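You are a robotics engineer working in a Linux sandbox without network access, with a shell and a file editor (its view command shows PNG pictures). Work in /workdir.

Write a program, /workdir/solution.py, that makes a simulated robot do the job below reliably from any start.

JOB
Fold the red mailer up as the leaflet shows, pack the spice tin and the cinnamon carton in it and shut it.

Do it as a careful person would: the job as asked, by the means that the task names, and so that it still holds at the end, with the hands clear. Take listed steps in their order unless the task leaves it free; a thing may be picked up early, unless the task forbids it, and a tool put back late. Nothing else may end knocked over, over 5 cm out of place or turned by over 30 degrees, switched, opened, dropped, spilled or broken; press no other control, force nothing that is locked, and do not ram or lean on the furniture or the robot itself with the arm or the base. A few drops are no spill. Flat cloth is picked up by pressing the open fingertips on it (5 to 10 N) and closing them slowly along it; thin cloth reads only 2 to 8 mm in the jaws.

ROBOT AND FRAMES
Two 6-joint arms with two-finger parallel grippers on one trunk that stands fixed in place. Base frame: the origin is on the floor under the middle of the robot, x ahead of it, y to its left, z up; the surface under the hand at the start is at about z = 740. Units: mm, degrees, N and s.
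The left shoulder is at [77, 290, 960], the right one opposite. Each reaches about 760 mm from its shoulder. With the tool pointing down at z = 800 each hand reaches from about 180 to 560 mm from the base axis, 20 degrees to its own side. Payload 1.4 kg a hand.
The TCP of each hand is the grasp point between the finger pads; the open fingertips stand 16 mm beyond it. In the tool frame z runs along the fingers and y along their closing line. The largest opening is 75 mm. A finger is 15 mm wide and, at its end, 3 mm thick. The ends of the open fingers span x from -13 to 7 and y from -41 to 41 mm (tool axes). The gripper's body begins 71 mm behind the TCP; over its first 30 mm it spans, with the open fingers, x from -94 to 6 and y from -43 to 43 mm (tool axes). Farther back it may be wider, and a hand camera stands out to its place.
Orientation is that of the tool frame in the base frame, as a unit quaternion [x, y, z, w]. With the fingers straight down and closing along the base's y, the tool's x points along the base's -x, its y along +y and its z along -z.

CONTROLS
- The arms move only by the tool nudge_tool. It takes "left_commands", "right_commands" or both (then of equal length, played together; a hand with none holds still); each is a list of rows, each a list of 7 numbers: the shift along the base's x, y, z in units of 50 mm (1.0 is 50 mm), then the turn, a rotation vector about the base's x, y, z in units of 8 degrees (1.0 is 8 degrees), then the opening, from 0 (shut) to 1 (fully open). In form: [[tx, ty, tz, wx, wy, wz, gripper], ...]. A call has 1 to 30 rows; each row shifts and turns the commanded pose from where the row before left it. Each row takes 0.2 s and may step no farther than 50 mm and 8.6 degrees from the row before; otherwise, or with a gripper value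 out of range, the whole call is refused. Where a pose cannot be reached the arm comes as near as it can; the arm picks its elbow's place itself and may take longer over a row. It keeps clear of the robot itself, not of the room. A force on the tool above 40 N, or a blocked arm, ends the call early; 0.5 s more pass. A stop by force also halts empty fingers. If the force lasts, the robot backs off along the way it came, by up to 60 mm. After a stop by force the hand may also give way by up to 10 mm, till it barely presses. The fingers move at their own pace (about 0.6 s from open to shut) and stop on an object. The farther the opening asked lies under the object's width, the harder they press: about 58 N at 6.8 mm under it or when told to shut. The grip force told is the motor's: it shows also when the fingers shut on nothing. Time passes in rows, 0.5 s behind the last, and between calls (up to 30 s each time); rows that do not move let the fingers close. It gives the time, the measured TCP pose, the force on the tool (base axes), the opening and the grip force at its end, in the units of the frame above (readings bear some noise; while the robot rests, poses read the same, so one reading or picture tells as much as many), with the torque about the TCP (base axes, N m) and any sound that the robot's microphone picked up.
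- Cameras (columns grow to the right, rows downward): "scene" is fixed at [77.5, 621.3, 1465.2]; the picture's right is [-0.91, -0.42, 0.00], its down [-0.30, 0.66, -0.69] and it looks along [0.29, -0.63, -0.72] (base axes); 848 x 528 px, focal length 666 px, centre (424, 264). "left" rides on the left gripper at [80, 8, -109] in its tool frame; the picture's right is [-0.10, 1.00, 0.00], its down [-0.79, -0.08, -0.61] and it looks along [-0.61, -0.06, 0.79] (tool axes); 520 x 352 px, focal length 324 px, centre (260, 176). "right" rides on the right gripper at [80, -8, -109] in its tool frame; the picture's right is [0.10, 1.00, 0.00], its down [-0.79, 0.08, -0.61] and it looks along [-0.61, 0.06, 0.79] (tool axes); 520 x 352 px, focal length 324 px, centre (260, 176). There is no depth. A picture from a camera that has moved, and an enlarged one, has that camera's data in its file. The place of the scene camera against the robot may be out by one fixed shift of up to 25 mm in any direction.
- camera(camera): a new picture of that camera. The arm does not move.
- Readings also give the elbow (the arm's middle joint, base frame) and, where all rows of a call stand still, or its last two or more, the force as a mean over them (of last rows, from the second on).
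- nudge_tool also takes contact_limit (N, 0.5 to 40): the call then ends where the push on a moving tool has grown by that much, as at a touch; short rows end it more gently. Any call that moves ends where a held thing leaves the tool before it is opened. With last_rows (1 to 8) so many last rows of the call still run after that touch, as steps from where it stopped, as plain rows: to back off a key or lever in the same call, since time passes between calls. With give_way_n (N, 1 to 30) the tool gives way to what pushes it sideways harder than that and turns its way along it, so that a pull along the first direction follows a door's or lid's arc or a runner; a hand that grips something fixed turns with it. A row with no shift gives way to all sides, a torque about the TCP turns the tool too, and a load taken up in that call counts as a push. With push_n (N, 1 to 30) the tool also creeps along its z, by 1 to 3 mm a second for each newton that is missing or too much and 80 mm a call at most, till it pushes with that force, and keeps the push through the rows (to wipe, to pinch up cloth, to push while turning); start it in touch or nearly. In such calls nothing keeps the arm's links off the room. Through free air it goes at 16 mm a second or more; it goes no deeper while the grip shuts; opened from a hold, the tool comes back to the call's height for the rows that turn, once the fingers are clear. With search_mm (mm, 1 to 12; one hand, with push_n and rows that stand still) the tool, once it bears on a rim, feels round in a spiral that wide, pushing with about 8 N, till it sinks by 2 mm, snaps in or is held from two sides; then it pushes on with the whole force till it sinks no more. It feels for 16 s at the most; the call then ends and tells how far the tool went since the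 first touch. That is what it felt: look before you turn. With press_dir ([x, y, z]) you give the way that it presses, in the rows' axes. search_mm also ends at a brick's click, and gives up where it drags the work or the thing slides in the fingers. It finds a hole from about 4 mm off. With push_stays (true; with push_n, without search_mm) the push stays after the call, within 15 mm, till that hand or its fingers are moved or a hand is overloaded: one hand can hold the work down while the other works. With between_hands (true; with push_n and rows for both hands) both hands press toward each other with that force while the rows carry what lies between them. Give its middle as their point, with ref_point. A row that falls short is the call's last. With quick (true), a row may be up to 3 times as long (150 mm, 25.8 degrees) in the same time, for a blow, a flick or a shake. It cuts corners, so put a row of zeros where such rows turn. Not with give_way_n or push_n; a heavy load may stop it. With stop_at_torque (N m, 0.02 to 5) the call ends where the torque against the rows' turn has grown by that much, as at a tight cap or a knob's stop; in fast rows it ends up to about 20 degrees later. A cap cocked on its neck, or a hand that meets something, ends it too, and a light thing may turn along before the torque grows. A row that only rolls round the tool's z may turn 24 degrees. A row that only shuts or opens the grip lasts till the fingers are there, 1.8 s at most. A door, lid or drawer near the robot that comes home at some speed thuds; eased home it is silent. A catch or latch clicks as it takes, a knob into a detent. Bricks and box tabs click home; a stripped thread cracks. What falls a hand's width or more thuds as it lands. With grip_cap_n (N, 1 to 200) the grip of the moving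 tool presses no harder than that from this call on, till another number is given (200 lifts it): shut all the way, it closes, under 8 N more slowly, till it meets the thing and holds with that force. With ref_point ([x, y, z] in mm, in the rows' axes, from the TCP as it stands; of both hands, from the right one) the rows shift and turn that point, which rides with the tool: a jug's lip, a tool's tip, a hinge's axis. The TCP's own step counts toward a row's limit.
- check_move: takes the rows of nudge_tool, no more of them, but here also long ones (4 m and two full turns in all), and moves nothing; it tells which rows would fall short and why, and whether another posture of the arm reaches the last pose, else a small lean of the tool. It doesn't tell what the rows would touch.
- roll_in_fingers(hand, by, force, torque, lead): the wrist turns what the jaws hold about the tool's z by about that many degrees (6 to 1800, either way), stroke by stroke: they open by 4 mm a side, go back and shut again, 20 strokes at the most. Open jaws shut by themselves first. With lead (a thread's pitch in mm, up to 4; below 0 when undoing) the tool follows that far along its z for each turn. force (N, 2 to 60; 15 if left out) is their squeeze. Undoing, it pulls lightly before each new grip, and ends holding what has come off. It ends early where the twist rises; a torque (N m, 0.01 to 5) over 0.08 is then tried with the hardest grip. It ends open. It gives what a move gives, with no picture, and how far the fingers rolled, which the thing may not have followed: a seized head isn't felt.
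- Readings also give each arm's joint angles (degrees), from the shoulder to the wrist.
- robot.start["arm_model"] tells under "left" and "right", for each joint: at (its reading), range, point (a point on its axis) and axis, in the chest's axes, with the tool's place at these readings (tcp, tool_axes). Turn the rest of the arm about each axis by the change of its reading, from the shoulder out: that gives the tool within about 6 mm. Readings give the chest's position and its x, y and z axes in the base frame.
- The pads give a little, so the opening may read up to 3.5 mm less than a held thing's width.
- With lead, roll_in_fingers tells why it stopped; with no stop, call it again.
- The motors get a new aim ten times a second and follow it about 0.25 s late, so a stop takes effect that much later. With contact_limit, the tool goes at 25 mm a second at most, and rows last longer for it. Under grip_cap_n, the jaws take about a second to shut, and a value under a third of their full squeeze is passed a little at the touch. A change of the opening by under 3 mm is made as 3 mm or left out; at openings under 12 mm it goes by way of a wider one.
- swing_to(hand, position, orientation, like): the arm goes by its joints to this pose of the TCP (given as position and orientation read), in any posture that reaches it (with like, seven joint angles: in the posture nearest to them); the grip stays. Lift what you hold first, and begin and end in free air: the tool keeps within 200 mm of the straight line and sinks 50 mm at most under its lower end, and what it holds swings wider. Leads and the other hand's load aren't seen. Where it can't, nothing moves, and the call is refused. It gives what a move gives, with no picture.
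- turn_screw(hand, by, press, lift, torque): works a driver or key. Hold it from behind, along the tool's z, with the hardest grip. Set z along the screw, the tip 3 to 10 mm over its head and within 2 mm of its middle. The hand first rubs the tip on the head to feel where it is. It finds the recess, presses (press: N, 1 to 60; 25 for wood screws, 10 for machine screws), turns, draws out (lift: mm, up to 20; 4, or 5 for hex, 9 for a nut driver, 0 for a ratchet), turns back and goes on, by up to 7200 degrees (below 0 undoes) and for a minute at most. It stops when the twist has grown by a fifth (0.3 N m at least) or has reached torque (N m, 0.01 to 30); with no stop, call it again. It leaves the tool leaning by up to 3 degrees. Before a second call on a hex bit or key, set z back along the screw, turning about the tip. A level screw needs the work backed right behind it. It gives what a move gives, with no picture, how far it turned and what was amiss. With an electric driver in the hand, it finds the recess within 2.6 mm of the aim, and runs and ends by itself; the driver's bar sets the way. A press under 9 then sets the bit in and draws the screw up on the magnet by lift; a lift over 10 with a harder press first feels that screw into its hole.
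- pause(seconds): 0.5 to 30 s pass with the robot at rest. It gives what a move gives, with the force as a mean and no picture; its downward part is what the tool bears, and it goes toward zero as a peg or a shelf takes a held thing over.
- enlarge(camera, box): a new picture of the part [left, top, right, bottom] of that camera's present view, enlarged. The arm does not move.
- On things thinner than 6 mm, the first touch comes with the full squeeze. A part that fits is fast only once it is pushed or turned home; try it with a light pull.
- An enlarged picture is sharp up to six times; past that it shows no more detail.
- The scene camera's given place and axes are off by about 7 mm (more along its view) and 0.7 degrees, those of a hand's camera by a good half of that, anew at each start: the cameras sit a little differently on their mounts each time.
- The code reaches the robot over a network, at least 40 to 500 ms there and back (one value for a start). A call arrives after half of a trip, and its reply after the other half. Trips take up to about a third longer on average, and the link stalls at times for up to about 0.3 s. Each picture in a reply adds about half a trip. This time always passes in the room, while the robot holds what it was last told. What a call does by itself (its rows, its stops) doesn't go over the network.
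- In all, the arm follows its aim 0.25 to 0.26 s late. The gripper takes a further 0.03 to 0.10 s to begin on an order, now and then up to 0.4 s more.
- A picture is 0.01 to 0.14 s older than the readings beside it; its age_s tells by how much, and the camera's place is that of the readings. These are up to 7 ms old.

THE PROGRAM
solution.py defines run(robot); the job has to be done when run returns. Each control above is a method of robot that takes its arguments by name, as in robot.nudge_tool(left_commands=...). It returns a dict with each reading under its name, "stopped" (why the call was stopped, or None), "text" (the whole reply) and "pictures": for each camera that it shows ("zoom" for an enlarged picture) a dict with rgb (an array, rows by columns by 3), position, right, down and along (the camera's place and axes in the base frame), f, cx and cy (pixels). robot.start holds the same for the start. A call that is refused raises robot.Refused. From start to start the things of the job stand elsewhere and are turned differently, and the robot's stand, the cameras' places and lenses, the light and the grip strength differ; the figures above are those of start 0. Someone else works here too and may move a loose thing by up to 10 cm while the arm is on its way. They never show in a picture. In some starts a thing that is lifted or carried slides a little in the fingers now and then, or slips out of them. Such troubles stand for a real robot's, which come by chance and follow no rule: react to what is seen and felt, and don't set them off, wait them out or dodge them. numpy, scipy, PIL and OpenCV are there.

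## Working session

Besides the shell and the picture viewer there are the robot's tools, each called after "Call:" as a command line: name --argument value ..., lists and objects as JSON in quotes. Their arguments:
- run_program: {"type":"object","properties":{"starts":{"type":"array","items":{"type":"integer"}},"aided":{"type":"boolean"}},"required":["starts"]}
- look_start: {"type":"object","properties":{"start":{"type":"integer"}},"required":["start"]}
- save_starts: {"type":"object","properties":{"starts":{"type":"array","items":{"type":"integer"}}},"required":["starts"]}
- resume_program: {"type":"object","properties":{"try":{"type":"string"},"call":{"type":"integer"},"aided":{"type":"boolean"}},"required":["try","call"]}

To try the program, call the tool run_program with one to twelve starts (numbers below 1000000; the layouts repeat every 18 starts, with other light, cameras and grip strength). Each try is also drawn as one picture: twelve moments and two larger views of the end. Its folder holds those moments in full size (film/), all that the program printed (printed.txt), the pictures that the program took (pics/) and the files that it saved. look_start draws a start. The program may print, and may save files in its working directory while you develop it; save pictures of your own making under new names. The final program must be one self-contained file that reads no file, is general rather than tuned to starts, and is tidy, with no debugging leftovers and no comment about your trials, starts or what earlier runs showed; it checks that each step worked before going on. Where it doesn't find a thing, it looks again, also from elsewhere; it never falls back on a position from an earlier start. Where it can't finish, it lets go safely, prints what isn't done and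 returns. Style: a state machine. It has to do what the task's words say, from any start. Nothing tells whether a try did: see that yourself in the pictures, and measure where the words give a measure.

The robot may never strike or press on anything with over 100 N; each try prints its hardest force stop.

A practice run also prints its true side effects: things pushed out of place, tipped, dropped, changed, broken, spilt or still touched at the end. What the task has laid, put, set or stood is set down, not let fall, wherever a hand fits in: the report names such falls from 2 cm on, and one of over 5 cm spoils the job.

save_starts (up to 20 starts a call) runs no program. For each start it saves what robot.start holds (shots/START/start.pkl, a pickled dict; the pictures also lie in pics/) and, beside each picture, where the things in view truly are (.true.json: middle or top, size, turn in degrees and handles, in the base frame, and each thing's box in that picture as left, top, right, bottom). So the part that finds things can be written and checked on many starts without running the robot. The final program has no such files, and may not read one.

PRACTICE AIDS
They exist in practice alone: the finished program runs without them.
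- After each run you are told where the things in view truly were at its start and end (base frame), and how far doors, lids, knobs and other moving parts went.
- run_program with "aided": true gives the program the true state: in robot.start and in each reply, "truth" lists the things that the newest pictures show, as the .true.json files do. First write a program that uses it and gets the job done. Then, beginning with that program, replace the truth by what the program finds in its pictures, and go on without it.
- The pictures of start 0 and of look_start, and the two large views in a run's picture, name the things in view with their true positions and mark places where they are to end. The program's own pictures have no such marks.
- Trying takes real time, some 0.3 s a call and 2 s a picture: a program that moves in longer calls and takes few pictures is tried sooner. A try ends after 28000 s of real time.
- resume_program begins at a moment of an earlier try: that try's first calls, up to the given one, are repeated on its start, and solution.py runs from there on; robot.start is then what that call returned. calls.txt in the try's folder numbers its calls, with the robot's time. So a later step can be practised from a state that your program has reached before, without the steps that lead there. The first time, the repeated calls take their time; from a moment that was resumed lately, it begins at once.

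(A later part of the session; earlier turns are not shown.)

Call:
run_program --starts '[90,91,92,93,94,95,96,99,101,103,104,107]' --aided true

```text
start 90: the program ran to its end; ended at 690 s after 327 calls; force stops 0; side effects: none; picture: runs/089_start90/film.png
truly, at the start (base frame, mm): red mailer middle [329.0, -13.0, 741.0], turned -80.0 degrees; spice tin middle [394.0, 370.0, 750.0], turned -121.0 degrees; red mailer inside top [333.0, -12.0, 743.0], turned -80.0 degrees; cinnamon carton middle [460.0, -387.0, 750.0], turned -71.0 degrees; red mailer left outer wall middle [307.0, 116.0, 741.0], turned to -0.0 degrees (shut 90.0, open 0.0); red mailer left wall top middle [301.0, 152.0, 741.0], turned to 0.0 degrees (shut 90.0, open 0.0); red mailer left back ear middle [398.0, 122.0, 741.0], turned to 0.0 degrees (shut 90.0, open 0.0); red mailer left front ear middle [220.0, 92.0, 741.0], turned to -0.0 degrees (shut 90.0, open 0.0); red mailer left inner wall middle [295.0, 186.0, 741.0], turned to 0.0 degrees (shut 90.0, open 0.0); red mailer back wall middle [420.0, 2.0, 741.0], turned to -0.0 degrees (shut 90.0, open 0.0); red mailer front wall middle [239.0, -28.0, 741.0], turned to 0.0 degrees (shut 90.0, open 0.0); red mailer left lid wing middle [490.0, 127.0, 741.0], turned to 0.0 degrees (shut 90.0, open 0.0); red mailer lid middle [508.0, 17.0, 741.0], turned to -0.0 degrees (shut 90.0, open 0.0); red mailer right outer wall middle [351.0, -142.0, 741.0], turned to -0.0 degrees (shut 90.0, open 0.0); red mailer right back ear middle [438.0, -117.0, 741.0], turned to 0.0 degrees (shut 90.0, open 0.0); red mailer right front ear middle [260.0, -148.0, 741.0], turned to -0.0 degrees (shut 90.0, open 0.0)
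truly, at the end (base frame, mm): red mailer left wall top middle [383.0, 92.0, 807.0], turned to 88.9 degrees (shut 90.0, open 0.0); red mailer right wall top middle [377.0, -99.0, 807.0], turned to 89.1 degrees (shut 90.0, open 0.0); red mailer left lid wing middle [383.0, 82.0, 780.0], turned to 93.9 degrees (shut 90.0, open 0.0); red mailer left outer wall middle [383.0, 95.0, 774.0], turned to 89.6 degrees (shut 90.0, open 0.0); red mailer left inner wall middle [383.0, 88.0, 775.0], turned to 90.4 degrees (shut 90.0, open 0.0); red mailer right lid wing middle [378.0, -88.0, 780.0], turned to 95.1 degrees (shut 90.0, open 0.0); red mailer right outer wall middle [377.0, -102.0, 774.0], turned to 89.6 degrees (shut 90.0, open 0.0); red mailer right inner wall middle [377.0, -95.0, 775.0], turned to 90.2 degrees (shut 90.0, open 0.0); red mailer lid middle [380.0, -3.0, 804.0], turned to 91.1 degrees (shut 90.0, open 0.0); red mailer back wall middle [438.0, -5.0, 774.0], turned to 91.2 degrees (shut 90.0, open 0.0); red mailer tuck flap middle [323.0, -2.0, 773.0], turned to 88.5 degrees (shut 90.0, open 0.0); red mailer front wall middle [320.0, -1.0, 774.0], turned to 89.2 degrees (shut 90.0, open 0.0); leaflet middle [731.0, 0.0, 873.0], turned -90.0 degrees
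truly, parts that move: red mailer left outer wall turns from 90 (shut) to 0 (open) degrees: -0 at the start, -0 to 90.5 on the way, 89.6 at the end; red mailer left wall top turns from 90 (shut) to 0 (open) degrees: 0 at the start, 0 to 97.8 on the way, 88.9 at the end; red mailer left back ear turns from 90 (shut) to 0 (open) degrees: 0 at the start, -31.5 to 92.2 on the way, 89.5 at the end; red mailer left front ear turns from 90 (shut) to 0 (open) degrees: -0 at the start, -0 to 160.5 on the way, 89.5 at the end; red mailer left inner wall turns from 90 (shut) to 0 (open) degrees: 0 at the start, 0 to 108.6 on the way, 90.4 at the end; red mailer back wall turns from 90 (shut) to 0 (open) degrees: -0 at the start, -0.1 to 149.5 on the way, 91.2 at the end; red mailer front wall turns from 90 (shut) to 0 (open) degrees: 0 at the start, 0 to 103.6 on the way, 89.2 at the end; red mailer left lid wing turns from 90 (shut) to 0 (open) degrees: 0 at the start, 0 to 164.3 on the way, 93.9 at the end
@327 The mailer is folded, packed and shut.

start 91: the program ran to its end; ended at 715 s after 358 calls; force stops 0; side effects: none; picture: runs/089_start91/film.png
truly, at the start (base frame, mm): red mailer middle [302.0, -53.0, 741.0], turned -106.0 degrees; spice tin middle [483.0, 158.0, 750.0], turned -15.0 degrees; red mailer inside top [306.0, -55.0, 743.0], turned -106.0 degrees; cinnamon carton middle [423.0, -343.0, 750.0], turned -88.0 degrees; red mailer right back ear middle [355.0, -195.0, 741.0], turned to 0.0 degrees (shut 90.0, open 0.0); red mailer right wall top middle [256.0, -214.0, 741.0], turned to 0.0 degrees (shut 90.0, open 0.0); red mailer right inner wall middle [246.0, -248.0, 741.0], turned to 0.0 degrees (shut 90.0, open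 0.0); red mailer right outer wall middle [266.0, -179.0, 741.0], turned to -0.0 degrees (shut 90.0, open 0.0); red mailer right lid wing middle [446.0, -211.0, 741.0], turned to 0.0 degrees (shut 90.0, open 0.0); red mailer right front ear middle [182.0, -145.0, 741.0], turned to -0.0 degrees (shut 90.0, open 0.0); red mailer back wall middle [390.0, -79.0, 741.0], turned to -0.0 degrees (shut 90.0, open 0.0); red mailer lid middle [477.0, -104.0, 741.0], turned to -0.0 degrees (shut 90.0, open 0.0); red mailer front wall middle [215.0, -28.0, 741.0], turned to 0.0 degrees (shut 90.0, open 0.0); red mailer tuck flap middle [559.0, -128.0, 741.0], turned to -0.0 degrees (shut 90.0, open 0.0); red mailer left inner wall middle [358.0, 141.0, 741.0], turned to 0.0 degrees (shut 90.0, open 0.0); red mailer left back ear middle [423.0, 38.0, 741.0], turned to 0.0 degrees (shut 90.0, open 0.0)
truly, at the end (base frame, mm): red mailer left wall top middle [387.0, 81.0, 807.0], turned to 88.8 degrees (shut 90.0, open 0.0); red mailer right wall top middle [380.0, -110.0, 807.0], turned to 90.3 degrees (shut 90.0, open 0.0); red mailer left lid wing middle [387.0, 70.0, 780.0], turned to 94.7 degrees (shut 90.0, open 0.0); red mailer left outer wall middle [387.0, 84.0, 774.0], turned to 89.6 degrees (shut 90.0, open 0.0); red mailer left inner wall middle [387.0, 77.0, 775.0], turned to 90.6 degrees (shut 90.0, open 0.0); red mailer right lid wing middle [382.0, -100.0, 780.0], turned to 93.3 degrees (shut 90.0, open 0.0); red mailer right outer wall middle [380.0, -113.0, 774.0], turned to 89.6 degrees (shut 90.0, open 0.0); red mailer right inner wall middle [381.0, -106.0, 774.0], turned to 89.1 degrees (shut 90.0, open 0.0); red mailer lid middle [384.0, -15.0, 804.0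], turned to 91.1 degrees (shut 90.0, open 0.0); red mailer back wall middle [442.0, -17.0, 774.0], turned to 91.2 degrees (shut 90.0, open 0.0); red mailer tuck flap middle [327.0, -13.0, 773.0], turned to 88.5 degrees (shut 90.0, open 0.0); red mailer front wall middle [324.0, -13.0, 774.0], turned to 89.2 degrees (shut 90.0, open 0.0); leaflet middle [729.0, -88.0, 873.0], turned -91.0 degrees
truly, parts that move: red mailer right back ear turns from 90 (shut) to 0 (open) degrees: 0 at the start, -31.7 to 152.8 on the way, 89.5 at the end; red mailer right wall top turns from 90 (shut) to 0 (open) degrees: 0 at the start, 0 to 98.4 on the way, 90.3 at the end; red mailer right inner wall turns from 90 (shut) to 0 (open) degrees: 0 at the start, -0.1 to 106.2 on the way, 89.1 at the end; red mailer right outer wall turns from 90 (shut) to 0 (open) degrees: -0 at the start, -0 to 90.4 on the way, 89.6 at the end; red mailer right lid wing turns from 90 (shut) to 0 (open) degrees: 0 at the start, 0 to 162.4 on the way, 93.3 at the end; red mailer right front ear turns from 90 (shut) to 0 (open) degrees: -0 at the start, -0 to 156.9 on the way, 89.5 at the end; red mailer back wall turns from 90 (shut) to 0 (open) degrees: -0 at the start, -0.1 to 149.6 on the way, 91.2 at the end; red mailer lid turns from 90 (shut) to 0 (open) degrees: -0 at the start, -3.6 to 91.2 on the way, 91.1 at the end
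@358 The mailer is folded, packed and shut.
again {'centre': 3}

start 92: the program ran to its end; ended at 766 s after 370 calls; force stops 0; side effects: none; picture: runs/089_start92/film.png
truly, at the start (base frame, mm): red mailer middle [276.0, 40.0, 741.0], turned -69.0 degrees; spice tin middle [394.0, 360.0, 750.0], turned -165.0 degrees; red mailer inside top [280.0, 42.0, 743.0], turned -69.0 degrees; cinnamon carton middle [405.0, -292.0, 750.0], turned 107.0 degrees; red mailer right front ear middle [235.0, -105.0, 741.0], turned to -0.0 degrees (shut 90.0, open 0.0); red mailer right outer wall middle [323.0, -82.0, 741.0], turned to -0.0 degrees (shut 90.0, open 0.0); red mailer left back ear middle [317.0, 186.0, 741.0], turned to 0.0 degrees (shut 90.0, open 0.0); red mailer right wall top middle [336.0, -116.0, 741.0], turned to 0.0 degrees (shut 90.0, open 0.0); red mailer front wall middle [191.0, 7.0, 741.0], turned to 0.0 degrees (shut 90.0, open 0.0); red mailer left outer wall middle [229.0, 162.0, 741.0], turned to -0.0 degrees (shut 90.0, open 0.0); red mailer left wall top middle [216.0, 196.0, 741.0], turned to 0.0 degrees (shut 90.0, open 0.0); red mailer right inner wall middle [349.0, -148.0, 741.0], turned to 0.0 degrees (shut 90.0, open 0.0); red mailer left inner wall middle [204.0, 229.0, 741.0], turned to 0.0 degrees (shut 90.0, open 0.0); red mailer right back ear middle [404.0, -41.0, 741.0], turned to 0.0 degrees (shut 90.0, open 0.0); red mailer left lid wing middle [406.0, 209.0, 741.0], turned to 0.0 degrees (shut 90.0, open 0.0); red mailer back wall middle [362.0, 73.0, 741.0], turned to -0.0 degrees (shut 90.0, open 0.0)
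truly, at the end (base frame, mm): red mailer left wall top middle [383.0, 95.0, 807.0], turned to 89.6 degrees (shut 90.0, open 0.0); red mailer right wall top middle [376.0, -95.0, 807.0], turned to 90.2 degrees (shut 90.0, open 0.0); red mailer left lid wing middle [383.0, 85.0, 780.0], turned to 95.4 degrees (shut 90.0, open 0.0); red mailer left outer wall middle [383.0, 99.0, 774.0], turned to 89.6 degrees (shut 90.0, open 0.0); red mailer left inner wall middle [383.0, 91.0, 775.0], turned to 89.7 degrees (shut 90.0, open 0.0); red mailer right lid wing middle [377.0, -85.0, 780.0], turned to 95.2 degrees (shut 90.0, open 0.0); red mailer right outer wall middle [376.0, -98.0, 774.0], turned to 89.6 degrees (shut 90.0, open 0.0); red mailer right inner wall middle [376.0, -91.0, 774.0], turned to 89.2 degrees (shut 90.0, open 0.0); red mailer lid middle [380.0, 0.0, 804.0], turned to 91.1 degrees (shut 90.0, open 0.0); red mailer back wall middle [438.0, -2.0, 774.0], turned to 91.2 degrees (shut 90.0, open 0.0); red mailer tuck flap middle [323.0, 2.0, 773.0], turned to 88.5 degrees (shut 90.0, open 0.0); red mailer front wall middle [320.0, 2.0, 774.0], turned to 89.2 degrees (shut 90.0, open 0.0); leaflet middle [731.0, 50.0, 873.0], turned -90.0 degrees
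truly, parts that move: red mailer right front ear turns from 90 (shut) to 0 (open) degrees: -0 at the start, -0.8 to 155 on the way, 89.5 at the end; red mailer right outer wall turns from 90 (shut) to 0 (open) degrees: -0 at the start, -0.4 to 90.4 on the way, 89.6 at the end; red mailer left back ear turns from 90 (shut) to 0 (open) degrees: 0 at the start, -23.9 to 151 on the way, 89.5 at the end; red mailer right wall top turns from 90 (shut) to 0 (open) degrees: 0 at the start, -0.7 to 99.6 on the way, 90.2 at the end; red mailer front wall turns from 90 (shut) to 0 (open) degrees: 0 at the start, 0 to 103.1 on the way, 89.2 at the end; red mailer left outer wall turns from 90 (shut) to 0 (open) degrees: -0 at the start, -0 to 90.8 on the way, 89.6 at the end; red mailer left wall top turns from 90 (shut) to 0 (open) degrees: 0 at the start, 0 to 97.4 on the way, 89.6 at the end; red mailer right inner wall turns from 90 (shut) to 0 (open) degrees: 0 at the start, 0 to 108.9 on the way, 89.2 at the end
@370 The mailer is folded, packed and shut.
again {'centre': 3}

start 93: the program ran to its end; ended at 772 s after 380 calls; force stops 1, the hardest at 40 N; side effects: none; picture: runs/089_start93/film.png
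truly, at the start (base frame, mm): red mailer middle [373.0, 64.0, 741.0], turned -92.0 degrees; spice tin middle [556.0, 281.0, 750.0], turned -125.0 degrees; red mailer inside top [377.0, 64.0, 743.0], turned -92.0 degrees; cinnamon carton middle [507.0, -249.0, 750.0], turned 164.0 degrees; red mailer right outer wall middle [368.0, -67.0, 741.0], turned to -0.0 degrees (shut 90.0, open 0.0); red mailer right wall top middle [366.0, -103.0, 741.0], turned to 0.0 degrees (shut 90.0, open 0.0); red mailer right front ear middle [278.0, -53.0, 741.0], turned to -0.0 degrees (shut 90.0, open 0.0); red mailer right inner wall middle [365.0, -138.0, 741.0], turned to 0.0 degrees (shut 90.0, open 0.0); red mailer right back ear middle [458.0, -61.0, 741.0], turned to 0.0 degrees (shut 90.0, open 0.0); red mailer front wall middle [282.0, 68.0, 741.0], turned to 0.0 degrees (shut 90.0, open 0.0); red mailer back wall middle [465.0, 60.0, 741.0], turned to -0.0 degrees (shut 90.0, open 0.0); red mailer right lid wing middle [550.0, -55.0, 741.0], turned to 0.0 degrees (shut 90.0, open 0.0); red mailer lid middle [555.0, 56.0, 741.0], turned to -0.0 degrees (shut 90.0, open 0.0); red mailer left front ear middle [289.0, 189.0, 741.0], turned to -0.0 degrees (shut 90.0, open 0.0); red mailer left inner wall middle [382.0, 266.0, 741.0], turned to 0.0 degrees (shut 90.0, open 0.0); red mailer left outer wall middle [379.0, 195.0, 741.0], turned to -0.0 degrees (shut 90.0, open 0.0)
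truly, at the end (base frame, mm): red mailer left wall top middle [404.0, 83.0, 807.0], turned to 88.9 degrees (shut 90.0, open 0.0); red mailer right wall top middle [401.0, -107.0, 807.0], turned to 87.4 degrees (shut 90.0, open 0.0); red mailer left lid wing middle [404.0, 73.0, 780.0], turned to 95.1 degrees (shut 90.0, open 0.0); red mailer left outer wall middle [404.0, 86.0, 774.0], turned to 89.6 degrees (shut 90.0, open 0.0); red mailer left inner wall middle [404.0, 79.0, 775.0], turned to 90.4 degrees (shut 90.0, open 0.0); red mailer right lid wing middle [402.0, -97.0, 780.0], turned to 94.8 degrees (shut 90.0, open 0.0); red mailer right outer wall middle [401.0, -111.0, 774.0], turned to 89.6 degrees (shut 90.0, open 0.0); red mailer right inner wall middle [401.0, -103.0, 775.0], turned to 92.0 degrees (shut 90.0, open 0.0); red mailer lid middle [403.0, -12.0, 804.0], turned to 91.2 degrees (shut 90.0, open 0.0); red mailer back wall middle [461.0, -13.0, 774.0], turned to 91.1 degrees (shut 90.0, open 0.0); red mailer front wall middle [343.0, -11.0, 774.0], turned to 89.3 degrees (shut 90.0, open 0.0); red mailer tuck flap middle [346.0, -11.0, 773.0], turned to 88.4 degrees (shut 90.0, open 0.0); leaflet middle [779.0, 52.0, 873.0], turned -90.0 degrees
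truly, parts that move: red mailer right outer wall turns from 90 (shut) to 0 (open) degrees: -0 at the start, -0.4 to 90.4 on the way, 89.6 at the end; red mailer right wall top turns from 90 (shut) to 0 (open) degrees: 0 at the start, -0.6 to 98.2 on the way, 87.4 at the end; red mailer right front ear turns from 90 (shut) to 0 (open) degrees: -0 at the start, -0 to 157.7 on the way, 89.5 at the end; red mailer right inner wall turns from 90 (shut) to 0 (open) degrees: 0 at the start, 0 to 107.2 on the way, 92 at the end; red mailer right back ear turns from 90 (shut) to 0 (open) degrees: 0 at the start, -34.9 to 144.6 on the way, 89.5 at the end; red mailer front wall turns from 90 (shut) to 0 (open) degrees: 0 at the start, 0 to 102.7 on the way, 89.3 at the end; red mailer back wall turns from 90 (shut) to 0 (open) degrees: -0 at the start, -0.1 to 149.7 on the way, 91.1 at the end; red mailer right lid wing turns from 90 (shut) to 0 (open) degrees: 0 at the start, 0 to 165.8 on the way, 94.8 at the end
@199 Could not lock the right wall: a move ended early: stopped in row 3 (left hand): the force on the tool passed its limit at 40 N (the readings are from
@380 The mailer is folded, packed and shut.
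again {'lay_blank': 3, 'prise_wing': 2, 'raise_back': 2, 'right_wall': 2}

start 94: the program ran to its end; ended at 746 s after 343 calls; force stops 0; side effects: none; picture: runs/089_start94/film.png
truly, at the start (base frame, mm): red mailer middle [432.0, 31.0, 741.0], turned -79.0 degrees; spice tin middle [591.0, 270.0, 750.0], turned 146.0 degrees; red mailer inside top [436.0, 32.0, 743.0], turned -79.0 degrees; cinnamon carton middle [561.0, -371.0, 750.0], turned 145.0 degrees; red mailer right front ear middle [367.0, -105.0, 741.0], turned to -0.0 degrees (shut 90.0, open 0.0); red mailer right wall top middle [464.0, -133.0, 741.0], turned to 0.0 degrees (shut 90.0, open 0.0); red mailer right inner wall middle [471.0, -168.0, 741.0], turned to 0.0 degrees (shut 90.0, open 0.0); red mailer right outer wall middle [457.0, -98.0, 741.0], turned to -0.0 degrees (shut 90.0, open 0.0); red mailer front wall middle [343.0, 14.0, 741.0], turned to 0.0 degrees (shut 90.0, open 0.0); red mailer right back ear middle [544.0, -71.0, 741.0], turned to 0.0 degrees (shut 90.0, open 0.0); red mailer back wall middle [522.0, 48.0, 741.0], turned to -0.0 degrees (shut 90.0, open 0.0); red mailer left inner wall middle [394.0, 229.0, 741.0], turned to 0.0 degrees (shut 90.0, open 0.0); red mailer left front ear middle [321.0, 133.0, 741.0], turned to -0.0 degrees (shut 90.0, open 0.0); red mailer right lid wing middle [632.0, -44.0, 741.0], turned to 0.0 degrees (shut 90.0, open 0.0); red mailer left wall top middle [401.0, 195.0, 741.0], turned to 0.0 degrees (shut 90.0, open 0.0); red mailer left outer wall middle [407.0, 159.0, 741.0], turned to -0.0 degrees (shut 90.0, open 0.0)
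truly, at the end (base frame, mm): red mailer left wall top middle [355.0, 92.0, 807.0], turned to 88.4 degrees (shut 90.0, open 0.0); red mailer right wall top middle [353.0, -98.0, 807.0], turned to 89.5 degrees (shut 90.0, open 0.0); red mailer left lid wing middle [355.0, 82.0, 780.0], turned to 94.7 degrees (shut 90.0, open 0.0); red mailer left outer wall middle [355.0, 96.0, 774.0], turned to 89.6 degrees (shut 90.0, open 0.0); red mailer left inner wall middle [355.0, 89.0, 775.0], turned to 91.0 degrees (shut 90.0, open 0.0); red mailer right lid wing middle [353.0, -87.0, 780.0], turned to 95.3 degrees (shut 90.0, open 0.0); red mailer right outer wall middle [352.0, -101.0, 774.0], turned to 89.6 degrees (shut 90.0, open 0.0); red mailer right inner wall middle [353.0, -94.0, 775.0], turned to 89.9 degrees (shut 90.0, open 0.0); red mailer lid middle [354.0, -3.0, 804.0], turned to 91.1 degrees (shut 90.0, open 0.0); red mailer back wall middle [412.0, -3.0, 774.0], turned to 91.2 degrees (shut 90.0, open 0.0); red mailer tuck flap middle [297.0, -2.0, 773.0], turned to 88.5 degrees (shut 90.0, open 0.0); red mailer front wall middle [294.0, -2.0, 774.0], turned to 89.2 degrees (shut 90.0, open 0.0)
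truly, parts that move: red mailer right front ear turns from 90 (shut) to 0 (open) degrees: -0 at the start, -1.3 to 159.4 on the way, 89.5 at the end; red mailer right wall top turns from 90 (shut) to 0 (open) degrees: 0 at the start, -0.7 to 99 on the way, 89.5 at the end; red mailer right inner wall turns from 90 (shut) to 0 (open) degrees: 0 at the start, 0 to 109.1 on the way, 89.9 at the end; red mailer right outer wall turns from 90 (shut) to 0 (open) degrees: -0 at the start, -0.3 to 90.4 on the way, 89.6 at the end; red mailer front wall turns from 90 (shut) to 0 (open) degrees: 0 at the start, 0 to 103.9 on the way, 89.2 at the end; red mailer right back ear turns from 90 (shut) to 0 (open) degrees: 0 at the start, -35 to 150.5 on the way, 89.5 at the end; red mailer back wall turns from 90 (shut) to 0 (open) degrees: -0 at the start, -0.1 to 149.7 on the way, 91.2 at the end; red mailer left inner wall turns from 90 (shut) to 0 (open) degrees: 0 at the start, -0.1 to 112.2 on the way, 91 at the end
@343 The mailer is folded, packed and shut.

start 95: the program ran to its end; ended at 816 s after 360 calls; force stops 0; side effects: none; picture: runs/089_start95/film.png
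truly, at the start (base frame, mm): red mailer middle [308.0, 68.0, 741.0], turned -106.0 degrees; spice tin middle [349.0, 380.0, 750.0], turned -50.0 degrees; red mailer inside top [312.0, 67.0, 743.0], turned -106.0 degrees; cinnamon carton middle [338.0, -305.0, 750.0], turned -141.0 degrees; red mailer right outer wall middle [272.0, -58.0, 741.0], turned to -0.0 degrees (shut 90.0, open 0.0); red mailer right wall top middle [262.0, -92.0, 741.0], turned to 0.0 degrees (shut 90.0, open 0.0); red mailer right inner wall middle [253.0, -126.0, 741.0], turned to 0.0 degrees (shut 90.0, open 0.0); red mailer right back ear middle [362.0, -73.0, 741.0], turned to 0.0 degrees (shut 90.0, open 0.0); red mailer left wall top middle [353.0, 229.0, 741.0], turned to 0.0 degrees (shut 90.0, open 0.0); red mailer left inner wall middle [363.0, 263.0, 741.0], turned to 0.0 degrees (shut 90.0, open 0.0); red mailer left outer wall middle [344.0, 194.0, 741.0], turned to -0.0 degrees (shut 90.0, open 0.0); red mailer left front ear middle [254.0, 210.0, 741.0], turned to -0.0 degrees (shut 90.0, open 0.0); red mailer left back ear middle [428.0, 161.0, 741.0], turned to 0.0 degrees (shut 90.0, open 0.0); red mailer back wall middle [396.0, 43.0, 741.0], turned to -0.0 degrees (shut 90.0, open 0.0); red mailer front wall middle [220.0, 93.0, 741.0], turned to 0.0 degrees (shut 90.0, open 0.0); red mailer right lid wing middle [453.0, -88.0, 741.0], turned to 0.0 degrees (shut 90.0, open 0.0)
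truly, at the end (base frame, mm): red mailer left wall top middle [377.0, 86.0, 807.0], turned to 89.7 degrees (shut 90.0, open 0.0); red mailer right wall top middle [382.0, -104.0, 807.0], turned to 89.9 degrees (shut 90.0, open 0.0); red mailer left lid wing middle [378.0, 75.0, 780.0], turned to 95.4 degrees (shut 90.0, open 0.0); red mailer right lid wing middle [382.0, -94.0, 780.0], turned to 95.2 degrees (shut 90.0, open 0.0); red mailer left outer wall middle [377.0, 89.0, 774.0], turned to 89.6 degrees (shut 90.0, open 0.0); red mailer right outer wall middle [382.0, -108.0, 774.0], turned to 89.6 degrees (shut 90.0, open 0.0); red mailer left inner wall middle [377.0, 82.0, 775.0], turned to 89.7 degrees (shut 90.0, open 0.0); red mailer right inner wall middle [381.0, -101.0, 775.0], turned to 89.4 degrees (shut 90.0, open 0.0); red mailer lid middle [379.0, -9.0, 804.0], turned to 91.1 degrees (shut 90.0, open 0.0); red mailer back wall middle [437.0, -8.0, 774.0], turned to 91.2 degrees (shut 90.0, open 0.0); red mailer tuck flap middle [323.0, -11.0, 773.0], turned to 88.5 degrees (shut 90.0, open 0.0); red mailer front wall middle [320.0, -11.0, 774.0], turned to 89.2 degrees (shut 90.0, open 0.0); leaflet middle [731.0, 50.0, 873.0], turned -90.0 degrees
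truly, parts that move: red mailer right outer wall turns from 90 (shut) to 0 (open) degrees: -0 at the start, -0 to 90.4 on the way, 89.6 at the end; red mailer right wall top turns from 90 (shut) to 0 (open) degrees: 0 at the start, 0 to 99.4 on the way, 89.9 at the end; red mailer right inner wall turns from 90 (shut) to 0 (open) degrees: 0 at the start, 0 to 108.8 on the way, 89.4 at the end; red mailer right back ear turns from 90 (shut) to 0 (open) degrees: 0 at the start, -22.2 to 149.9 on the way, 89.5 at the end; red mailer left wall top turns from 90 (shut) to 0 (open) degrees: 0 at the start, -0.6 to 98 on the way, 89.7 at the end; red mailer left inner wall turns from 90 (shut) to 0 (open) degrees: 0 at the start, 0 to 108.1 on the way, 89.7 at the end; red mailer left outer wall turns from 90 (shut) to 0 (open) degrees: -0 at the start, -0 to 90.5 on the way, 89.6 at the end; red mailer left front ear turns from 90 (shut) to 0 (open) degrees: -0 at the start, -0 to 158.5 on the way, 89.5 at the end
@360 The mailer is folded, packed and shut.
again {'centre': 3}

start 96: the program ran to its end; ended at 753 s after 345 calls; force stops 0; side effects: none; picture: runs/089_start96/film.png
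truly, at the start (base frame, mm): red mailer middle [307.0, 46.0, 741.0], turned -106.0 degrees; spice tin middle [516.0, 295.0, 750.0], turned 108.0 degrees; red mailer inside top [311.0, 45.0, 743.0], turned -106.0 degrees; cinnamon carton middle [410.0, -252.0, 750.0], turned -167.0 degrees; red mailer right back ear middle [360.0, -96.0, 741.0], turned to 0.0 degrees (shut 90.0, open 0.0); red mailer right wall top middle [261.0, -114.0, 741.0], turned to 0.0 degrees (shut 90.0, open 0.0); red mailer right outer wall middle [271.0, -80.0, 741.0], turned to -0.0 degrees (shut 90.0, open 0.0); red mailer right inner wall middle [251.0, -148.0, 741.0], turned to 0.0 degrees (shut 90.0, open 0.0); red mailer right lid wing middle [451.0, -111.0, 741.0], turned to 0.0 degrees (shut 90.0, open 0.0); red mailer back wall middle [395.0, 21.0, 741.0], turned to -0.0 degrees (shut 90.0, open 0.0); red mailer lid middle [481.0, -4.0, 741.0], turned to -0.0 degrees (shut 90.0, open 0.0); red mailer front wall middle [219.0, 71.0, 741.0], turned to 0.0 degrees (shut 90.0, open 0.0); red mailer tuck flap middle [564.0, -28.0, 741.0], turned to -0.0 degrees (shut 90.0, open 0.0); red mailer left back ear middle [427.0, 137.0, 741.0], turned to 0.0 degrees (shut 90.0, open 0.0); red mailer left outer wall middle [343.0, 172.0, 741.0], turned to -0.0 degrees (shut 90.0, open 0.0); red mailer left lid wing middle [513.0, 102.0, 741.0], turned to 0.0 degrees (shut 90.0, open 0.0)
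truly, at the end (base frame, mm): red mailer left wall top middle [397.0, 86.0, 807.0], turned to 88.1 degrees (shut 90.0, open 0.0); red mailer right wall top middle [388.0, -104.0, 806.0], turned to 90.6 degrees (shut 90.0, open 0.0); red mailer left lid wing middle [397.0, 76.0, 780.0], turned to 94.5 degrees (shut 90.0, open 0.0); red mailer right lid wing middle [389.0, -94.0, 780.0], turned to 94.1 degrees (shut 90.0, open 0.0); red mailer left outer wall middle [397.0, 90.0, 774.0], turned to 89.6 degrees (shut 90.0, open 0.0); red mailer left inner wall middle [397.0, 83.0, 775.0], turned to 91.3 degrees (shut 90.0, open 0.0); red mailer right outer wall middle [388.0, -107.0, 774.0], turned to 89.6 degrees (shut 90.0, open 0.0); red mailer right inner wall middle [388.0, -100.0, 774.0], turned to 88.8 degrees (shut 90.0, open 0.0); red mailer lid middle [392.0, -9.0, 804.0], turned to 91.1 degrees (shut 90.0, open 0.0); red mailer back wall middle [450.0, -11.0, 774.0], turned to 91.2 degrees (shut 90.0, open 0.0); red mailer tuck flap middle [336.0, -6.0, 773.0], turned to 88.5 degrees (shut 90.0, open 0.0); red mailer front wall middle [333.0, -6.0, 774.0], turned to 89.2 degrees (shut 90.0, open 0.0); leaflet middle [731.0, 0.0, 873.0], turned -90.0 degrees
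truly, parts that move: red mailer right back ear turns from 90 (shut) to 0 (open) degrees: 0 at the start, -31.1 to 155.7 on the way, 89.5 at the end; red mailer right wall top turns from 90 (shut) to 0 (open) degrees: 0 at the start, 0 to 99.4 on the way, 90.6 at the end; red mailer right outer wall turns from 90 (shut) to 0 (open) degrees: -0 at the start, -0 to 90.4 on the way, 89.6 at the end; red mailer right inner wall turns from 90 (shut) to 0 (open) degrees: 0 at the start, -0.1 to 107.6 on the way, 88.8 at the end; red mailer right lid wing turns from 90 (shut) to 0 (open) degrees: 0 at the start, 0 to 166.8 on the way, 94.1 at the end; red mailer back wall turns from 90 (shut) to 0 (open) degrees: -0 at the start, -0.1 to 149.5 on the way, 91.2 at the end; red mailer lid turns from 90 (shut) to 0 (open) degrees: -0 at the start, -3.1 to 91.2 on the way, 91.1 at the end; red mailer front wall turns from 90 (shut) to 0 (open) degrees: 0 at the start, 0 to 103.1 on the way, 89.2 at the end
@345 The mailer is folded, packed and shut.
again {'centre': 3}

start 99: the program ran to its end; ended at 694 s after 353 calls; force stops 0; side effects: none; picture: runs/089_start99/film.png
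truly, at the start (base frame, mm): red mailer middle [291.0, 43.0, 741.0], turned -97.0 degrees; spice tin middle [266.0, 325.0, 750.0], turned 164.0 degrees; red mailer inside top [295.0, 42.0, 743.0], turned -97.0 degrees; cinnamon carton middle [524.0, -256.0, 750.0], turned -109.0 degrees; red mailer left wall top middle [312.0, 209.0, 741.0], turned to 0.0 degrees (shut 90.0, open 0.0); red mailer left inner wall middle [316.0, 244.0, 741.0], turned to 0.0 degrees (shut 90.0, open 0.0); red mailer right back ear middle [365.0, -89.0, 741.0], turned to 0.0 degrees (shut 90.0, open 0.0); red mailer left outer wall middle [307.0, 173.0, 741.0], turned to -0.0 degrees (shut 90.0, open 0.0); red mailer right outer wall middle [274.0, -87.0, 741.0], turned to -0.0 degrees (shut 90.0, open 0.0); red mailer right wall top middle [270.0, -123.0, 741.0], turned to 0.0 degrees (shut 90.0, open 0.0); red mailer left back ear middle [395.0, 152.0, 741.0], turned to 0.0 degrees (shut 90.0, open 0.0); red mailer right inner wall middle [265.0, -158.0, 741.0], turned to 0.0 degrees (shut 90.0, open 0.0); red mailer left front ear middle [217.0, 175.0, 741.0], turned to -0.0 degrees (shut 90.0, open 0.0); red mailer right lid wing middle [457.0, -90.0, 741.0], turned to 0.0 degrees (shut 90.0, open 0.0); red mailer back wall middle [382.0, 31.0, 741.0], turned to -0.0 degrees (shut 90.0, open 0.0); red mailer left lid wing middle [485.0, 130.0, 741.0], turned to 0.0 degrees (shut 90.0, open 0.0)
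truly, at the end (base frame, mm): red mailer left wall top middle [401.0, 84.0, 807.0], turned to 88.5 degrees (shut 90.0, open 0.0); red mailer right wall top middle [399.0, -107.0, 807.0], turned to 89.7 degrees (shut 90.0, open 0.0); red mailer left lid wing middle [402.0, 73.0, 780.0], turned to 94.9 degrees (shut 90.0, open 0.0); red mailer left outer wall middle [401.0, 87.0, 774.0], turned to 89.6 degrees (shut 90.0, open 0.0); red mailer left inner wall middle [401.0, 80.0, 775.0], turned to 90.9 degrees (shut 90.0, open 0.0); red mailer right lid wing middle [400.0, -96.0, 780.0], turned to 95.4 degrees (shut 90.0, open 0.0); red mailer right outer wall middle [399.0, -110.0, 774.0], turned to 89.6 degrees (shut 90.0, open 0.0); red mailer right inner wall middle [399.0, -103.0, 775.0], turned to 89.7 degrees (shut 90.0, open 0.0); red mailer lid middle [400.0, -11.0, 804.0], turned to 90.9 degrees (shut 90.0, open 0.0); red mailer back wall middle [458.0, -12.0, 774.0], turned to 91.2 degrees (shut 90.0, open 0.0); red mailer tuck flap middle [344.0, -11.0, 773.0], turned to 88.7 degrees (shut 90.0, open 0.0); red mailer front wall middle [341.0, -11.0, 774.0], turned to 89.2 degrees (shut 90.0, open 0.0); leaflet middle [731.0, 0.0, 873.0], turned -90.0 degrees
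truly, parts that move: red mailer left wall top turns from 90 (shut) to 0 (open) degrees: 0 at the start, -0.6 to 98.6 on the way, 88.5 at the end; red mailer left inner wall turns from 90 (shut) to 0 (open) degrees: 0 at the start, 0 to 108.9 on the way, 90.9 at the end; red mailer right back ear turns from 90 (shut) to 0 (open) degrees: 0 at the start, -21.3 to 152.4 on the way, 89.5 at the end; red mailer left outer wall turns from 90 (shut) to 0 (open) degrees: -0 at the start, -0.3 to 90.4 on the way, 89.6 at the end; red mailer right outer wall turns from 90 (shut) to 0 (open) degrees: -0 at the start, -0 to 90.4 on the way, 89.6 at the end; red mailer right wall top turns from 90 (shut) to 0 (open) degrees: 0 at the start, -0.1 to 99.6 on the way, 89.7 at the end; red mailer left back ear turns from 90 (shut) to 0 (open) degrees: 0 at the start, -23.6 to 150.8 on the way, 89.5 at the end; red mailer right inner wall turns from 90 (shut) to 0 (open) degrees: 0 at the start, -0.2 to 109.2 on the way, 89.7 at the end
@353 The mailer is folded, packed and shut.
again {'pack_tight': 3}

start 101: the program ran to its end; ended at 739 s after 370 calls; force stops 0; side effects: none; picture: runs/089_start101/film.png
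truly, at the start (base frame, mm): red mailer middle [355.0, 100.0, 741.0], turned -99.0 degrees; spice tin middle [597.0, 327.0, 750.0], turned 117.0 degrees; red mailer inside top [359.0, 100.0, 743.0], turned -99.0 degrees; cinnamon carton middle [456.0, -301.0, 750.0], turned 80.0 degrees; red mailer right wall top middle [328.0, -64.0, 741.0], turned to 0.0 degrees (shut 90.0, open 0.0); red mailer right inner wall middle [322.0, -99.0, 741.0], turned to 0.0 degrees (shut 90.0, open 0.0); red mailer right outer wall middle [334.0, -29.0, 741.0], turned to -0.0 degrees (shut 90.0, open 0.0); red mailer right front ear middle [247.0, -5.0, 741.0], turned to -0.0 degrees (shut 90.0, open 0.0); red mailer right back ear middle [425.0, -34.0, 741.0], turned to 0.0 degrees (shut 90.0, open 0.0); red mailer front wall middle [265.0, 115.0, 741.0], turned to 0.0 degrees (shut 90.0, open 0.0); red mailer right lid wing middle [517.0, -39.0, 741.0], turned to 0.0 degrees (shut 90.0, open 0.0); red mailer back wall middle [446.0, 86.0, 741.0], turned to -0.0 degrees (shut 90.0, open 0.0); red mailer lid middle [534.0, 71.0, 741.0], turned to -0.0 degrees (shut 90.0, open 0.0); red mailer left inner wall middle [388.0, 300.0, 741.0], turned to 0.0 degrees (shut 90.0, open 0.0); red mailer left wall top middle [382.0, 265.0, 741.0], turned to 0.0 degrees (shut 90.0, open 0.0); red mailer left outer wall middle [377.0, 230.0, 741.0], turned to -0.0 degrees (shut 90.0, open 0.0)
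truly, at the end (base frame, mm): red mailer left wall top middle [384.0, 86.0, 807.0], turned to 87.2 degrees (shut 90.0, open 0.0); red mailer right wall top middle [390.0, -105.0, 807.0], turned to 89.5 degrees (shut 90.0, open 0.0); red mailer right lid wing middle [391.0, -94.0, 780.0], turned to 95.0 degrees (shut 90.0, open 0.0); red mailer left lid wing middle [385.0, 74.0, 780.0], turned to 98.4 degrees (shut 90.0, open 0.0); red mailer right outer wall middle [390.0, -108.0, 774.0], turned to 89.6 degrees (shut 90.0, open 0.0); red mailer left outer wall middle [384.0, 89.0, 774.0], turned to 89.6 degrees (shut 90.0, open 0.0); red mailer left inner wall middle [384.0, 82.0, 775.0], turned to 92.1 degrees (shut 90.0, open 0.0); red mailer right inner wall middle [390.0, -101.0, 775.0], turned to 89.9 degrees (shut 90.0, open 0.0); red mailer lid middle [388.0, -9.0, 804.0], turned to 91.3 degrees (shut 90.0, open 0.0); red mailer back wall middle [445.0, -8.0, 774.0], turned to 91.0 degrees (shut 90.0, open 0.0); red mailer tuck flap middle [331.0, -11.0, 773.0], turned to 88.3 degrees (shut 90.0, open 0.0); red mailer front wall middle [328.0, -11.0, 774.0], turned to 89.3 degrees (shut 90.0, open 0.0); leaflet middle [778.0, 120.0, 873.0], turned -89.0 degrees
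truly, parts that move: red mailer right wall top turns from 90 (shut) to 0 (open) degrees: 0 at the start, -0.6 to 98.8 on the way, 89.5 at the end; red mailer right inner wall turns from 90 (shut) to 0 (open) degrees: 0 at the start, 0 to 107.8 on the way, 89.9 at the end; red mailer right outer wall turns from 90 (shut) to 0 (open) degrees: -0 at the start, -0.1 to 90.4 on the way, 89.6 at the end; red mailer right front ear turns from 90 (shut) to 0 (open) degrees: -0 at the start, -2.5 to 160.7 on the way, 89.5 at the end; red mailer right back ear turns from 90 (shut) to 0 (open) degrees: 0 at the start, -27.8 to 144.8 on the way, 89.5 at the end; red mailer front wall turns from 90 (shut) to 0 (open) degrees: 0 at the start, 0 to 102.4 on the way, 89.3 at the end; red mailer right lid wing turns from 90 (shut) to 0 (open) degrees: 0 at the start, 0 to 165.7 on the way, 95 at the end; red mailer back wall turns from 90 (shut) to 0 (open) degrees: -0 at the start, -0.1 to 147.7 on the way, 91 at the end
@223 Could not pack the cinnamon carton: the cinnamon carton is not in the jaws
@370 The mailer is folded, packed and shut.
again {'pack_carton': 3, 'left_wing': 2}

start 103: the program ran to its end; ended at 819 s after 337 calls; force stops 0; side effects: none; picture: runs/089_start103/film.png
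truly, at the start (base frame, mm): red mailer middle [464.0, 43.0, 741.0], turned -102.0 degrees; spice tin middle [570.0, 367.0, 750.0], turned 35.0 degrees; red mailer inside top [468.0, 42.0, 743.0], turned -102.0 degrees; red mailer right inner wall middle [422.0, -155.0, 741.0], turned to 0.0 degrees (shut 90.0, open 0.0); red mailer left inner wall middle [506.0, 240.0, 741.0], turned to 0.0 degrees (shut 90.0, open 0.0); red mailer left front ear middle [401.0, 180.0, 741.0], turned to -0.0 degrees (shut 90.0, open 0.0)
truly, at the end (base frame, mm): red mailer left wall top middle [402.0, 98.0, 807.0], turned to 88.4 degrees (shut 90.0, open 0.0); red mailer right wall top middle [405.0, -93.0, 807.0], turned to 89.9 degrees (shut 90.0, open 0.0); red mailer left lid wing middle [402.0, 87.0, 780.0], turned to 95.3 degrees (shut 90.0, open 0.0); red mailer right lid wing middle [406.0, -82.0, 780.0], turned to 95.4 degrees (shut 90.0, open 0.0); red mailer left outer wall middle [402.0, 101.0, 774.0], turned to 89.6 degrees (shut 90.0, open 0.0); red mailer right outer wall middle [405.0, -96.0, 774.0], turned to 89.6 degrees (shut 90.0, open 0.0); red mailer left inner wall middle [402.0, 94.0, 775.0], turned to 91.0 degrees (shut 90.0, open 0.0); red mailer right inner wall middle [405.0, -89.0, 775.0], turned to 89.4 degrees (shut 90.0, open 0.0); red mailer lid middle [404.0, 2.0, 804.0], turned to 91.1 degrees (shut 90.0, open 0.0); red mailer back wall middle [462.0, 4.0, 774.0], turned to 91.2 degrees (shut 90.0, open 0.0); red mailer tuck flap middle [347.0, 1.0, 773.0], turned to 88.5 degrees (shut 90.0, open 0.0); red mailer front wall middle [344.0, 1.0, 774.0], turned to 89.2 degrees (shut 90.0, open 0.0)
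truly, parts that move: red mailer right inner wall turns from 90 (shut) to 0 (open) degrees: 0 at the start, 0 to 106.3 on the way, 89.4 at the end; red mailer left inner wall turns from 90 (shut) to 0 (open) degrees: 0 at the start, -0.1 to 108.1 on the way, 91 at the end; red mailer left front ear turns from 90 (shut) to 0 (open) degrees: -0 at the start, -0 to 163.1 on the way, 89.5 at the end; red mailer front wall turns from 90 (shut) to 0 (open) degrees: 0 at the start, 0 to 103.3 on the way, 89.2 at the end; red mailer left outer wall turns from 90 (shut) to 0 (open) degrees: -0 at the start, -0 to 90.6 on the way, 89.6 at the end; red mailer left wall top turns from 90 (shut) to 0 (open) degrees: 0 at the start, 0 to 97.2 on the way, 88.4 at the end; red mailer right back ear turns from 90 (shut) to 0 (open) degrees: 0 at the start, -22.6 to 146 on the way, 89.5 at the end; red mailer left back ear turns from 90 (shut) to 0 (open) degrees: 0 at the start, -20.3 to 92.4 on the way, 89.5 at the end
@337 The mailer is folded, packed and shut.
again {'lay_blank': 3}

start 104: the program ran to its end; ended at 874 s after 362 calls; force stops 0; side effects: none; picture: runs/089_start104/film.png
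truly, at the start (base frame, mm): red mailer middle [305.0, -51.0, 741.0], turned -110.0 degrees; spice tin middle [480.0, 305.0, 750.0], turned -11.0 degrees; red mailer inside top [309.0, -52.0, 743.0], turned -110.0 degrees; cinnamon carton middle [300.0, -414.0, 750.0], turned -62.0 degrees; red mailer right back ear middle [349.0, -196.0, 741.0], turned to 0.0 degrees (shut 90.0, open 0.0); red mailer right outer wall middle [261.0, -174.0, 741.0], turned to -0.0 degrees (shut 90.0, open 0.0); red mailer right wall top middle [249.0, -208.0, 741.0], turned to 0.0 degrees (shut 90.0, open 0.0); red mailer right lid wing middle [439.0, -217.0, 741.0], turned to 0.0 degrees (shut 90.0, open 0.0); red mailer right inner wall middle [237.0, -241.0, 741.0], turned to 0.0 degrees (shut 90.0, open 0.0); red mailer back wall middle [391.0, -82.0, 741.0], turned to -0.0 degrees (shut 90.0, open 0.0); red mailer left front ear middle [261.0, 94.0, 741.0], turned to -0.0 degrees (shut 90.0, open 0.0); red mailer lid middle [476.0, -112.0, 741.0], turned to -0.0 degrees (shut 90.0, open 0.0); red mailer right front ear middle [179.0, -134.0, 741.0], turned to -0.0 degrees (shut 90.0, open 0.0); red mailer left outer wall middle [350.0, 72.0, 741.0], turned to -0.0 degrees (shut 90.0, open 0.0); red mailer left wall top middle [362.0, 106.0, 741.0], turned to 0.0 degrees (shut 90.0, open 0.0); red mailer front wall middle [219.0, -20.0, 741.0], turned to 0.0 degrees (shut 90.0, open 0.0)
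truly, at the end (base frame, mm): red mailer left wall top middle [401.0, 81.0, 807.0], turned to 89.0 degrees (shut 90.0, open 0.0); red mailer right wall top middle [398.0, -109.0, 807.0], turned to 89.9 degrees (shut 90.0, open 0.0); red mailer left lid wing middle [402.0, 71.0, 780.0], turned to 95.1 degrees (shut 90.0, open 0.0); red mailer left outer wall middle [401.0, 84.0, 774.0], turned to 89.6 degrees (shut 90.0, open 0.0); red mailer left inner wall middle [401.0, 77.0, 775.0], turned to 90.4 degrees (shut 90.0, open 0.0); red mailer right lid wing middle [399.0, -99.0, 780.0], turned to 95.0 degrees (shut 90.0, open 0.0); red mailer right outer wall middle [398.0, -113.0, 774.0], turned to 89.6 degrees (shut 90.0, open 0.0); red mailer right inner wall middle [398.0, -106.0, 775.0], turned to 89.5 degrees (shut 90.0, open 0.0); red mailer lid middle [400.0, -14.0, 804.0], turned to 91.1 degrees (shut 90.0, open 0.0); red mailer back wall middle [458.0, -15.0, 774.0], turned to 91.2 degrees (shut 90.0, open 0.0); red mailer tuck flap middle [343.0, -13.0, 773.0], turned to 88.5 degrees (shut 90.0, open 0.0); red mailer front wall middle [340.0, -13.0, 774.0], turned to 89.2 degrees (shut 90.0, open 0.0); leaflet middle [732.0, -12.0, 873.0], turned -91.0 degrees
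truly, parts that move: red mailer right back ear turns from 90 (shut) to 0 (open) degrees: 0 at the start, -21.2 to 148.9 on the way, 89.5 at the end; red mailer right outer wall turns from 90 (shut) to 0 (open) degrees: -0 at the start, -0 to 90.4 on the way, 89.6 at the end; red mailer right wall top turns from 90 (shut) to 0 (open) degrees: 0 at the start, 0 to 99.4 on the way, 89.9 at the end; red mailer right lid wing turns from 90 (shut) to 0 (open) degrees: 0 at the start, 0 to 166.8 on the way, 95 at the end; red mailer right inner wall turns from 90 (shut) to 0 (open) degrees: 0 at the start, -0.1 to 108.1 on the way, 89.5 at the end; red mailer back wall turns from 90 (shut) to 0 (open) degrees: -0 at the start, -0.1 to 146.3 on the way, 91.2 at the end; red mailer left front ear turns from 90 (shut) to 0 (open) degrees: -0 at the start, -0 to 158.2 on the way, 89.5 at the end; red mailer lid turns from 90 (shut) to 0 (open) degrees: -0 at the start, -2.6 to 91.2 on the way, 91.1 at the end
@362 The mailer is folded, packed and shut.
again {'centre': 3, 'crease_back': 2}

start 107: the program ran to its end; ended at 733 s after 306 calls; force stops 1, the hardest at 43 N; side effects: parcel front is still touched; picture: runs/089_start107/film.png
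truly, at the start (base frame, mm): red mailer middle [380.0, -160.0, 741.0], turned -94.0 degrees; spice tin middle [325.0, 228.0, 750.0], turned -57.0 degrees; red mailer inside top [384.0, -161.0, 743.0], turned -94.0 degrees; cinnamon carton middle [441.0, -566.0, 750.0], turned -82.0 degrees; red mailer right front ear middle [283.0, -276.0, 741.0], turned to -0.0 degrees (shut 90.0, open 0.0); red mailer left front ear middle [298.0, -34.0, 741.0], turned to -0.0 degrees (shut 90.0, open 0.0); red mailer right outer wall middle [372.0, -291.0, 741.0], turned to -0.0 degrees (shut 90.0, open 0.0); red mailer right wall top middle [370.0, -327.0, 741.0], turned to 0.0 degrees (shut 90.0, open 0.0); red mailer front wall middle [289.0, -155.0, 741.0], turned to 0.0 degrees (shut 90.0, open 0.0); red mailer left outer wall middle [389.0, -30.0, 741.0], turned to -0.0 degrees (shut 90.0, open 0.0); red mailer right inner wall middle [368.0, -362.0, 741.0], turned to 0.0 degrees (shut 90.0, open 0.0); red mailer left wall top middle [391.0, 6.0, 741.0], turned to 0.0 degrees (shut 90.0, open 0.0); red mailer left inner wall middle [393.0, 41.0, 741.0], turned to 0.0 degrees (shut 90.0, open 0.0); red mailer right back ear middle [463.0, -287.0, 741.0], turned to 0.0 degrees (shut 90.0, open 0.0); red mailer back wall middle [472.0, -166.0, 741.0], turned to -0.0 degrees (shut 90.0, open 0.0); red mailer left back ear middle [478.0, -45.0, 741.0], turned to 0.0 degrees (shut 90.0, open 0.0)
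truly, at the end (base frame, mm): red mailer middle [384.0, 11.0, 741.0], turned -89.0 degrees; spice tin middle [311.0, 344.0, 750.0], turned 3.0 degrees; red mailer inside top [388.0, 12.0, 743.0], turned -89.0 degrees; cinnamon carton middle [441.0, -566.0, 750.0], turned -82.0 degrees; red mailer right front ear middle [349.0, -83.0, 776.0], turned to 92.3 degrees (shut 90.0, open 0.0); red mailer front wall middle [321.0, 10.0, 773.0], turned to 82.8 degrees (shut 90.0, open 0.0); red mailer right outer wall middle [387.0, -120.0, 742.0], turned to 0.6 degrees (shut 90.0, open 0.0); red mailer right back ear middle [424.0, -87.0, 776.0], turned to 80.5 degrees (shut 90.0, open 0.0); red mailer left inner wall middle [381.0, 119.0, 811.0], turned to 72.2 degrees (shut 90.0, open 0.0); red mailer left wall top middle [381.0, 149.0, 797.0], turned to 35.0 degrees (shut 90.0, open 0.0); red mailer right wall top middle [388.0, -155.0, 742.0], turned to 0.1 degrees (shut 90.0, open 0.0); red mailer left front ear middle [345.0, 106.0, 776.0], turned to 89.3 degrees (shut 90.0, open 0.0); red mailer left lid wing middle [458.0, 124.0, 863.0], turned to -0.7 degrees (shut 90.0, open 0.0); red mailer back wall middle [448.0, 13.0, 774.0], turned to 81.9 degrees (shut 90.0, open 0.0); red mailer left outer wall middle [381.0, 129.0, 768.0], turned to 53.1 degrees (shut 90.0, open 0.0); red mailer right inner wall middle [389.0, -191.0, 743.0], turned to 0.0 degrees (shut 90.0, open 0.0)
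truly, parts that move: red mailer right front ear turns from 90 (shut) to 0 (open) degrees: -0 at the start, -1.4 to 161.5 on the way, 92.3 at the end; red mailer left front ear turns from 90 (shut) to 0 (open) degrees: -0 at the start, -0 to 160.1 on the way, 89.3 at the end; red mailer right outer wall turns from 90 (shut) to 0 (open) degrees: -0 at the start, -0 to 9.3 on the way, 0.6 at the end; red mailer right wall top turns from 90 (shut) to 0 (open) degrees: 0 at the start, 0 to 0.3 on the way, 0.1 at the end; red mailer front wall turns from 90 (shut) to 0 (open) degrees: 0 at the start, 0 to 105.2 on the way, 82.8 at the end; red mailer left outer wall turns from 90 (shut) to 0 (open) degrees: -0 at the start, -0.1 to 95.9 on the way, 53.1 at the end; red mailer right inner wall turns from 90 (shut) to 0 (open) degrees: 0 at the start, 0 to 0.1 on the way, 0 at the end; red mailer left wall top turns from 90 (shut) to 0 (open) degrees: 0 at the start, -0.7 to 62.6 on the way, 35 at the end
@81 Could not bend the back wall upright: a move ended early: stopped in row 16 (left hand): the arm was blocked (hand on something outside); the commande
@196 Could not lock the left wall: a move ended early: stopped in row 3 (left hand): the force on the tool passed its limit at 43 N (the readings are from 
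@215 Could not lock the left wall: the mailer is not where it should be
again {'centre': 3, 'bend_back': 2, 'crease_back': 2, 'left_wall': 6}
```

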